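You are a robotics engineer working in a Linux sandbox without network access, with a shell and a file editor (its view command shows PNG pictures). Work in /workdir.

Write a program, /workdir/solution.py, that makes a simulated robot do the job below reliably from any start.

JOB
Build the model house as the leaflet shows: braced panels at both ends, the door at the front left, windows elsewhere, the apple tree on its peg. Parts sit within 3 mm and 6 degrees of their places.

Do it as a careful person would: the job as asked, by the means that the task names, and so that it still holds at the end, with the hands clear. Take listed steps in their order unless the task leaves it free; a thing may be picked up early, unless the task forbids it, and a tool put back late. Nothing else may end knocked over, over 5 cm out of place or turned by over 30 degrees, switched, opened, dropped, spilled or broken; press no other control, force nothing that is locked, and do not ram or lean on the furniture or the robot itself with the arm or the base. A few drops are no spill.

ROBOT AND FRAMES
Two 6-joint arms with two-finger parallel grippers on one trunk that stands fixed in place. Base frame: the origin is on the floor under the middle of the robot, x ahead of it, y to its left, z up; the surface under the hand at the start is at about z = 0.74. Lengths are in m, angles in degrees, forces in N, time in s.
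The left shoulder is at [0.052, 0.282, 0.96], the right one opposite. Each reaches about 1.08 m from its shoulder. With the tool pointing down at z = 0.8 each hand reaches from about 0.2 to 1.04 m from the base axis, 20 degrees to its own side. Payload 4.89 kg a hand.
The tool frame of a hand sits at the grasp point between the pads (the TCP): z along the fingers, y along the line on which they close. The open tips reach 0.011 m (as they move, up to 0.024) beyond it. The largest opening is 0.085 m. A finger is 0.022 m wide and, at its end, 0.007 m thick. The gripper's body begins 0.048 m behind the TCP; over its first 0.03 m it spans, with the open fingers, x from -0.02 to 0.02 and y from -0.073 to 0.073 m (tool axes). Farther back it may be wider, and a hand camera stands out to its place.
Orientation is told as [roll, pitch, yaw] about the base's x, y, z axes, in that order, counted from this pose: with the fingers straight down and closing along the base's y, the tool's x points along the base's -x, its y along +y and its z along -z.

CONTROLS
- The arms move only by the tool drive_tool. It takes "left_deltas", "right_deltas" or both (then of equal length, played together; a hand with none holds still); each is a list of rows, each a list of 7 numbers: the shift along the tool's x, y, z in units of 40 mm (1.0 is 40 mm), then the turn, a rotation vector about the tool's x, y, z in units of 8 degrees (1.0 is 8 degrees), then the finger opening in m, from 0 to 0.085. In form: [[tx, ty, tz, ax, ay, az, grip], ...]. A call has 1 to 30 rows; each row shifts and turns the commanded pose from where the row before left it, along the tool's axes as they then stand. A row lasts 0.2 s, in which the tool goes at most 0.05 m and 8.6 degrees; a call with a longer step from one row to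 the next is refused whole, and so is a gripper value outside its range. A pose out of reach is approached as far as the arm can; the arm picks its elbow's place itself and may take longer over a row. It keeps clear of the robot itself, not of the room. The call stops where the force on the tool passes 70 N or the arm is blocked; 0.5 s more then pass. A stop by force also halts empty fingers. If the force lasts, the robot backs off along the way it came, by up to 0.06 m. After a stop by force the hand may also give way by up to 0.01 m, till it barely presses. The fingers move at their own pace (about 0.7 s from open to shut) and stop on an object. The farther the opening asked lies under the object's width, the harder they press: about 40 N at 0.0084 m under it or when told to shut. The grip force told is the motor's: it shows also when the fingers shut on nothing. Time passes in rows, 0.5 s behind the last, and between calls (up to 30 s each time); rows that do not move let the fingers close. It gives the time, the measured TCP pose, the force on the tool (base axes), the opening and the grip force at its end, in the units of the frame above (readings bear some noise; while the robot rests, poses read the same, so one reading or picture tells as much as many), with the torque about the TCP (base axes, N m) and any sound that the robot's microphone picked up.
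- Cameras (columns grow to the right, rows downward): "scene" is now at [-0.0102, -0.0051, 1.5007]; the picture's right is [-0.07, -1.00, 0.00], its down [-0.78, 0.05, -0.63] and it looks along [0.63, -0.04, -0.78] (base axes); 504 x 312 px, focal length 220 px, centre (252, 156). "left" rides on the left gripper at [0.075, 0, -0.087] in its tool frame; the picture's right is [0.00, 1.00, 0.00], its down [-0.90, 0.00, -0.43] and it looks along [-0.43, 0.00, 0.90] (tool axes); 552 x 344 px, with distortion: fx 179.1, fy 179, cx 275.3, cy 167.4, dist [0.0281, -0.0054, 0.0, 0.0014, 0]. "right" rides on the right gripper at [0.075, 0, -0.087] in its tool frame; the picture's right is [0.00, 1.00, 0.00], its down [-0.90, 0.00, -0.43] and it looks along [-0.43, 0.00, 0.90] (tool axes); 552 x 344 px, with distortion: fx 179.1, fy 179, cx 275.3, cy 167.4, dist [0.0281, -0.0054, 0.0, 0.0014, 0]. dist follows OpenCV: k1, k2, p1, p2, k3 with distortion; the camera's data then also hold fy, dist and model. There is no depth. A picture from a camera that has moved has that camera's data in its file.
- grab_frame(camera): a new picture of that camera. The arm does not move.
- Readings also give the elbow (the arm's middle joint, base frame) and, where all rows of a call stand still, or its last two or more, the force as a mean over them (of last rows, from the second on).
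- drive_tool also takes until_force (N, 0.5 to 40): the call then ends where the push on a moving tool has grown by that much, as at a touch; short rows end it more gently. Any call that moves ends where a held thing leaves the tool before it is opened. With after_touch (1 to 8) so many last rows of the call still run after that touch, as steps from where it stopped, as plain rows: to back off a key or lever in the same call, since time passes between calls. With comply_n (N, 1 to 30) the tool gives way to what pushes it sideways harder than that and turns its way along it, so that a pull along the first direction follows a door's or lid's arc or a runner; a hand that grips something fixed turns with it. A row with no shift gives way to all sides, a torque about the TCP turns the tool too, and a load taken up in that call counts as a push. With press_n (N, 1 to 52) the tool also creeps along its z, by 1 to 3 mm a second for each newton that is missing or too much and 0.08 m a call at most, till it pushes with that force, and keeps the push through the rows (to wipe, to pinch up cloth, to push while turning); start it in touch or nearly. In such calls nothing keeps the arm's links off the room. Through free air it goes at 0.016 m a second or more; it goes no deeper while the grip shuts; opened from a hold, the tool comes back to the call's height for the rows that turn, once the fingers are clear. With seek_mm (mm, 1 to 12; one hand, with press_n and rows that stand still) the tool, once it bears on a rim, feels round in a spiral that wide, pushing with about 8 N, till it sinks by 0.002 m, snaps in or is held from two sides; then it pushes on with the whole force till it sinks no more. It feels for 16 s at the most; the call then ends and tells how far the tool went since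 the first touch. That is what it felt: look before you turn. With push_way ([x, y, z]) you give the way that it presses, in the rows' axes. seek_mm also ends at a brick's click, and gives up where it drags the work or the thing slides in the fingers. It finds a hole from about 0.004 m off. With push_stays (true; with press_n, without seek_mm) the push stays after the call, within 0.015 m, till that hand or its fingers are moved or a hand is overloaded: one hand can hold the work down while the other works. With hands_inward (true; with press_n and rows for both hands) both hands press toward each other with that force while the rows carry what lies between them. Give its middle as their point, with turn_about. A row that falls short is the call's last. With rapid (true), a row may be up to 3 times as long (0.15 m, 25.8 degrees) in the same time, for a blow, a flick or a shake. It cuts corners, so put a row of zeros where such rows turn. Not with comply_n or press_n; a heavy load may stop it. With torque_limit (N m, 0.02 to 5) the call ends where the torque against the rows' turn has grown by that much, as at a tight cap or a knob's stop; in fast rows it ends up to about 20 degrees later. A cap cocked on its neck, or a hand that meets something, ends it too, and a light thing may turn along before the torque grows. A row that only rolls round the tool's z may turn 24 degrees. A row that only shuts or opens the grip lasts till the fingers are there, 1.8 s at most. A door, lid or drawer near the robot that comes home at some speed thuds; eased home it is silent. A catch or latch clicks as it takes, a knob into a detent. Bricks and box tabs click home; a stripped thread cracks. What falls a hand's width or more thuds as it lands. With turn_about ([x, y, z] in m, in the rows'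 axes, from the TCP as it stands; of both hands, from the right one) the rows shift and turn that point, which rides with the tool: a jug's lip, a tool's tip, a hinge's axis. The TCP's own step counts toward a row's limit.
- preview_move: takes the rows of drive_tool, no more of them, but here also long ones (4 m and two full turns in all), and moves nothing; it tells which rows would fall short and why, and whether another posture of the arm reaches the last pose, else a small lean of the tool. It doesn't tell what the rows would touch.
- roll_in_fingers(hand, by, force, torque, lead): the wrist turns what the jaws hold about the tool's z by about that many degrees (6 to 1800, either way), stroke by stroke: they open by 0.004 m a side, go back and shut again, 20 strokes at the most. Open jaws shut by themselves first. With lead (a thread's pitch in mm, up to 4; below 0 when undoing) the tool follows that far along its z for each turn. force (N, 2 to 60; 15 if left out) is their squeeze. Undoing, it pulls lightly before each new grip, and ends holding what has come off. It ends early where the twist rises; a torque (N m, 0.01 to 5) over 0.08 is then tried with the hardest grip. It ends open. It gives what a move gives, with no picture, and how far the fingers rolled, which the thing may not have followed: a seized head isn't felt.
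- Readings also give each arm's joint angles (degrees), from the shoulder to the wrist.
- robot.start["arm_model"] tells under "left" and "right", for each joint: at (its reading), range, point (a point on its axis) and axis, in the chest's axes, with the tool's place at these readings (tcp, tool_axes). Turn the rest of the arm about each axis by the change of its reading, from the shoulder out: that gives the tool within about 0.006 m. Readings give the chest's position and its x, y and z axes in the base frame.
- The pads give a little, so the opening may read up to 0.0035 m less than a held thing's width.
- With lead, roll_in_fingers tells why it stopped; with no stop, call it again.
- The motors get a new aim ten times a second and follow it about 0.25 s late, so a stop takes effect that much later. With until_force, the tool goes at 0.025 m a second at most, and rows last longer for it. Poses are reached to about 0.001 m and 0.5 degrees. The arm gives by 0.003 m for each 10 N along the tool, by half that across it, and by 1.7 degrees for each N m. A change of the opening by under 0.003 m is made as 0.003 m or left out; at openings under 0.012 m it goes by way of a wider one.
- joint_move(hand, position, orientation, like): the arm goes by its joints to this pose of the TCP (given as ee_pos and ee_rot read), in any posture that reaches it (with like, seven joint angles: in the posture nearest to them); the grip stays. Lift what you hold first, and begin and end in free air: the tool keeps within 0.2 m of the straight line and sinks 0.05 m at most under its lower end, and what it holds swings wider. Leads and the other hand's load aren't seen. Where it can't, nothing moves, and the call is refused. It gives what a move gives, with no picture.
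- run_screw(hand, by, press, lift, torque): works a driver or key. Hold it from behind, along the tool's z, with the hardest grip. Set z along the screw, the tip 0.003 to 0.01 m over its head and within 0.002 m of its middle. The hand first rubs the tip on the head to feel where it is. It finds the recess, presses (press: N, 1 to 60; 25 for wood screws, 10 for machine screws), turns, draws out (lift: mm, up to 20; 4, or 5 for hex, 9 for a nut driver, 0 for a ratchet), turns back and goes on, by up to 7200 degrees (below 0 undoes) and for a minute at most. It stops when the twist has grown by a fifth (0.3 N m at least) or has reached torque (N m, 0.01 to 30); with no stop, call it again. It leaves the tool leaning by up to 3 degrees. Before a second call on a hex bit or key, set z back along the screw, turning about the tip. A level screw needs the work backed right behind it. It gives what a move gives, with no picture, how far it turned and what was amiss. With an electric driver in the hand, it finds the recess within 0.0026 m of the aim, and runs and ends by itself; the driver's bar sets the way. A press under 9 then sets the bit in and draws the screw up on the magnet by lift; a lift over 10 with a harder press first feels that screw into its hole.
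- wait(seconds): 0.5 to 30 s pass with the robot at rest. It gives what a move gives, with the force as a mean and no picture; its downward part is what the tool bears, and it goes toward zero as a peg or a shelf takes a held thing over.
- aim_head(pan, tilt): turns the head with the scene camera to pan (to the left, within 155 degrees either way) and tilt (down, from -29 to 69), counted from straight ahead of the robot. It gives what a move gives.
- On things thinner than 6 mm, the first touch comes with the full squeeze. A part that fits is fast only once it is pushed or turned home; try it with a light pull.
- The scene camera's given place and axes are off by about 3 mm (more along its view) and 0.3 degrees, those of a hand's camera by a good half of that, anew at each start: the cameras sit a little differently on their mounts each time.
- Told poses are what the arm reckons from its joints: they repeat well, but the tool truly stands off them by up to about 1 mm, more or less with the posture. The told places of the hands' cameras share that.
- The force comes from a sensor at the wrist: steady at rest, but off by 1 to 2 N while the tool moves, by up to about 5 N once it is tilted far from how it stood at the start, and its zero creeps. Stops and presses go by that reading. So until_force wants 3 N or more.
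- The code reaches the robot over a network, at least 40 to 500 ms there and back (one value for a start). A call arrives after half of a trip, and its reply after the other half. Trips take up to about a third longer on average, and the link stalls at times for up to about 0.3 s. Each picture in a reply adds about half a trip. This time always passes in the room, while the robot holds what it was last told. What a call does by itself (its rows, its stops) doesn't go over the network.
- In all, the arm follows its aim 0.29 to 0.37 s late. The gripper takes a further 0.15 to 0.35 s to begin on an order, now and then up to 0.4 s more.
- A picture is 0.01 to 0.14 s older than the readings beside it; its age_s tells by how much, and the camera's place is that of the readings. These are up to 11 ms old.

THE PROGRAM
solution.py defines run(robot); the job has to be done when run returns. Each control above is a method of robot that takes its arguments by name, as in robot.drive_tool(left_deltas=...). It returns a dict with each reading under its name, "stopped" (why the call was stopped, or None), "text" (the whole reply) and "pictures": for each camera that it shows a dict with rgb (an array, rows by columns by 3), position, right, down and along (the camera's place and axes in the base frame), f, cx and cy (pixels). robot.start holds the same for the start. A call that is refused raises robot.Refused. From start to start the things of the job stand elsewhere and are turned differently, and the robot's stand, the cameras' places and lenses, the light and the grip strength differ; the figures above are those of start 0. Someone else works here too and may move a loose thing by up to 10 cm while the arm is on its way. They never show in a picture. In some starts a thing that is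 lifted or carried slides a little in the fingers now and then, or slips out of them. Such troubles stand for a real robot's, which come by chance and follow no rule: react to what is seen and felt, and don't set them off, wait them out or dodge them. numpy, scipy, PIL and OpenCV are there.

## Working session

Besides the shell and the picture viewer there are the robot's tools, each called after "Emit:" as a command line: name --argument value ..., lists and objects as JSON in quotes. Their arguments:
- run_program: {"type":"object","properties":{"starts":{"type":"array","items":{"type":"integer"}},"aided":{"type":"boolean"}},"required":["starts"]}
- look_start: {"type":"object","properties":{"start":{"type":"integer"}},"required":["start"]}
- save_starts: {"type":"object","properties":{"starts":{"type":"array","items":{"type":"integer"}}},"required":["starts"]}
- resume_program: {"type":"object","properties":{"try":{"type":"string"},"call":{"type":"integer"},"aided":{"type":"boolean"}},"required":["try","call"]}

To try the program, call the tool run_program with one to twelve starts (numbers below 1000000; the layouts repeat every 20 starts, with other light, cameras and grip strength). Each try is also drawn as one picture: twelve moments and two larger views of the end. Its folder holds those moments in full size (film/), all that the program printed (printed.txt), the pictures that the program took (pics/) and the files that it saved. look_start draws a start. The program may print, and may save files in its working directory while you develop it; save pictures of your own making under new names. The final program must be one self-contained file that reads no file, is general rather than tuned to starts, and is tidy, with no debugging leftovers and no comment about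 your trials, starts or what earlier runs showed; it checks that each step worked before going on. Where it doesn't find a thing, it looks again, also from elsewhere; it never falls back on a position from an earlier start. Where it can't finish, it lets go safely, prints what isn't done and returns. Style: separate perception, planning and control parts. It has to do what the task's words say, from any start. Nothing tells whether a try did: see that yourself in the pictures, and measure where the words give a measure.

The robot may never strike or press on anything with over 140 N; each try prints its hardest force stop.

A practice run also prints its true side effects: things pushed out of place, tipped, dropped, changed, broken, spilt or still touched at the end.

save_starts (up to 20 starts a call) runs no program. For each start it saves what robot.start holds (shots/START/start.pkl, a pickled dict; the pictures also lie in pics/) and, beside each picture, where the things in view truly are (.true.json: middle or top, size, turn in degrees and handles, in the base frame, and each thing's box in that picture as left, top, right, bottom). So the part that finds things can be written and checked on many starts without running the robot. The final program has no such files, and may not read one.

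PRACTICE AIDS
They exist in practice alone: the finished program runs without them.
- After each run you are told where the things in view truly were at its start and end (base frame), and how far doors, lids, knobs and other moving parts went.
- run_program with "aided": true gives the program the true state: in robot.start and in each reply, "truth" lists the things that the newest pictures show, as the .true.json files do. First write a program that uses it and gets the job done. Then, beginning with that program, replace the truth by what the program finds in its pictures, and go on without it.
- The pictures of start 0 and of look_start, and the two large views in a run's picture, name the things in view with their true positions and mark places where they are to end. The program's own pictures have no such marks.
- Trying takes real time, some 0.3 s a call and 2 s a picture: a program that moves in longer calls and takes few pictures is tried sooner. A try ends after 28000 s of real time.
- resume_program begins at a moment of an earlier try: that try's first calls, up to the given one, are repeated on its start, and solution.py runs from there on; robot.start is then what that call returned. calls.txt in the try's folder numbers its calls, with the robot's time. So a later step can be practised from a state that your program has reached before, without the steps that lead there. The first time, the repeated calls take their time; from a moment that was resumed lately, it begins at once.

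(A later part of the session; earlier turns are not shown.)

```bash
cd /workdir && ls runs | tail -8 && grep -n -E "DO|PRINT|SLID|FINAL|CALL" runs/011_start2/log.txt | cut -c1-190 | head -120
```

```text
008_start8
009_start2
010_start2
010_start3
011_start0
011_start1
011_start2
011_start3
27: 185.3 DO install 0 post right g[ 0.  0. 60.] w22 lean 0>0  p26 real 216
35: 216.5 DO install 1 post right g[ 0.  0. 60.] w22 lean 0>0  p30 real 250
43: 242.8 DO install 2 post right g[ 0.  0. 60.] w22 lean 0>0  p34 real 277
51: 267.4 DO install 3 post right g[ 0.  0. 60.] w22 lean 0>0  p38 real 308
59: 293.8 DO install 4 post right g[ 0.  0. 60.] w22 lean 0>0  p42 real 337
67: 322.5 DO install 5 post right g[ 0.  0. 60.] w22 lean 0>0  p46 real 372
78: 354.9 DO install 6 braced panel right g[ 0.  0. 55.] w12 lean 0>0  p51 real 413
92: 387.1 DO install 7 braced panel right g[ 0.  0. 55.] w12 lean 0>0  p56 real 453
103: 416.2 DO install 8 window panel right g[ 0.  0. 55.] w12 lean 0>0  p60 real 487
114: 443.7 DO install 9 window panel right g[ 0.  0. 55.] w12 lean 0>0  p64 real 519
125: 472.4 DO install 10 window panel right g[ 0.  0. 55.] w12 lean 0>0  p68 real 556
145: 510.7 DO install 11 door panel right g[ 0.  0. 55.] w12 lean 0>0  p75 real 605
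165: 545.9 DO install 12 loft floor left g[ 0.  0. 34.] w16 lean 0>0  p82 real 652
179: 579.1 DO install 13 gable right g[ 0.  0. 44.] w14 lean 0>0  p86 real 686
188: 612.9 DO install 14 gable right g[ 0.  0. 44.] w14 lean 0>0  p90 real 722
197: 639.0 DO install 15 roof left g[ 0.  0. 92.] w18 lean 0>0  p94 real 755
207: 673.1 DO install 16 ridge strip right g[-5.  0. 29.] w16 lean 15>15  p98 real 792
216: 705.6 DO install 17 chimney left g[ 0. -2. 35.] w24 lean 15>15  p102 real 828
225: 740.8 DO install 18 chimney left g[ 0.  2. 35.] w24 lean 15>15  p106 real 863
228: 753.3    CALL 358 []   ['left hand out of reach, approached as far as the arm can: row 21 (row 21: joint 3 at its end (1 is at the shoulder); short by 0.008 m and 1.0 degrees)']
230: 760.7 DO install 18 chimney left g[ 0.  2. 35.] w24 lean 15>15  p108 real 880
233: 774.4    CALL 365 []   ['left hand out of reach, approached as far as the arm can: row 22 (row 22: joint 3 at its end (1 is at the shoulder); short by 0.013 m and 1.0 degrees)']
240: 801.4 DO install 19 apple tree right g[ 0.  0. 63.] w41 lean 0>0  p112 real 931
264: 880.8 PRINT Looking again: the gable is not where it should be.
284: 936.3 PRINT Looking again: the gable is not where it should be.
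304: 991.4 PRINT Looking again: the gable is not where it should be.
324:1047.0 PRINT Looking again: the gable is not where it should be.
344:1102.5 PRINT Looking again: the gable is not where it should be.
364:1158.3 PRINT Looking again: the gable is not where it should be.
384:1214.2 PRINT Looking again: the gable is not where it should be.
397:1270.2 PRINT Looking again: the braced panel is not where it should be.
417:1324.9 PRINT Looking again: the gable is not where it should be.
437:1381.5 PRINT Looking again: the gable is not where it should be.
443:1437.2 PRINT Looking again: the post is not where it should be.
467:1695.6 PRINT Stopped: the gable is nowhere to be seen. Not in place: 1 x post, 2 x gable
```

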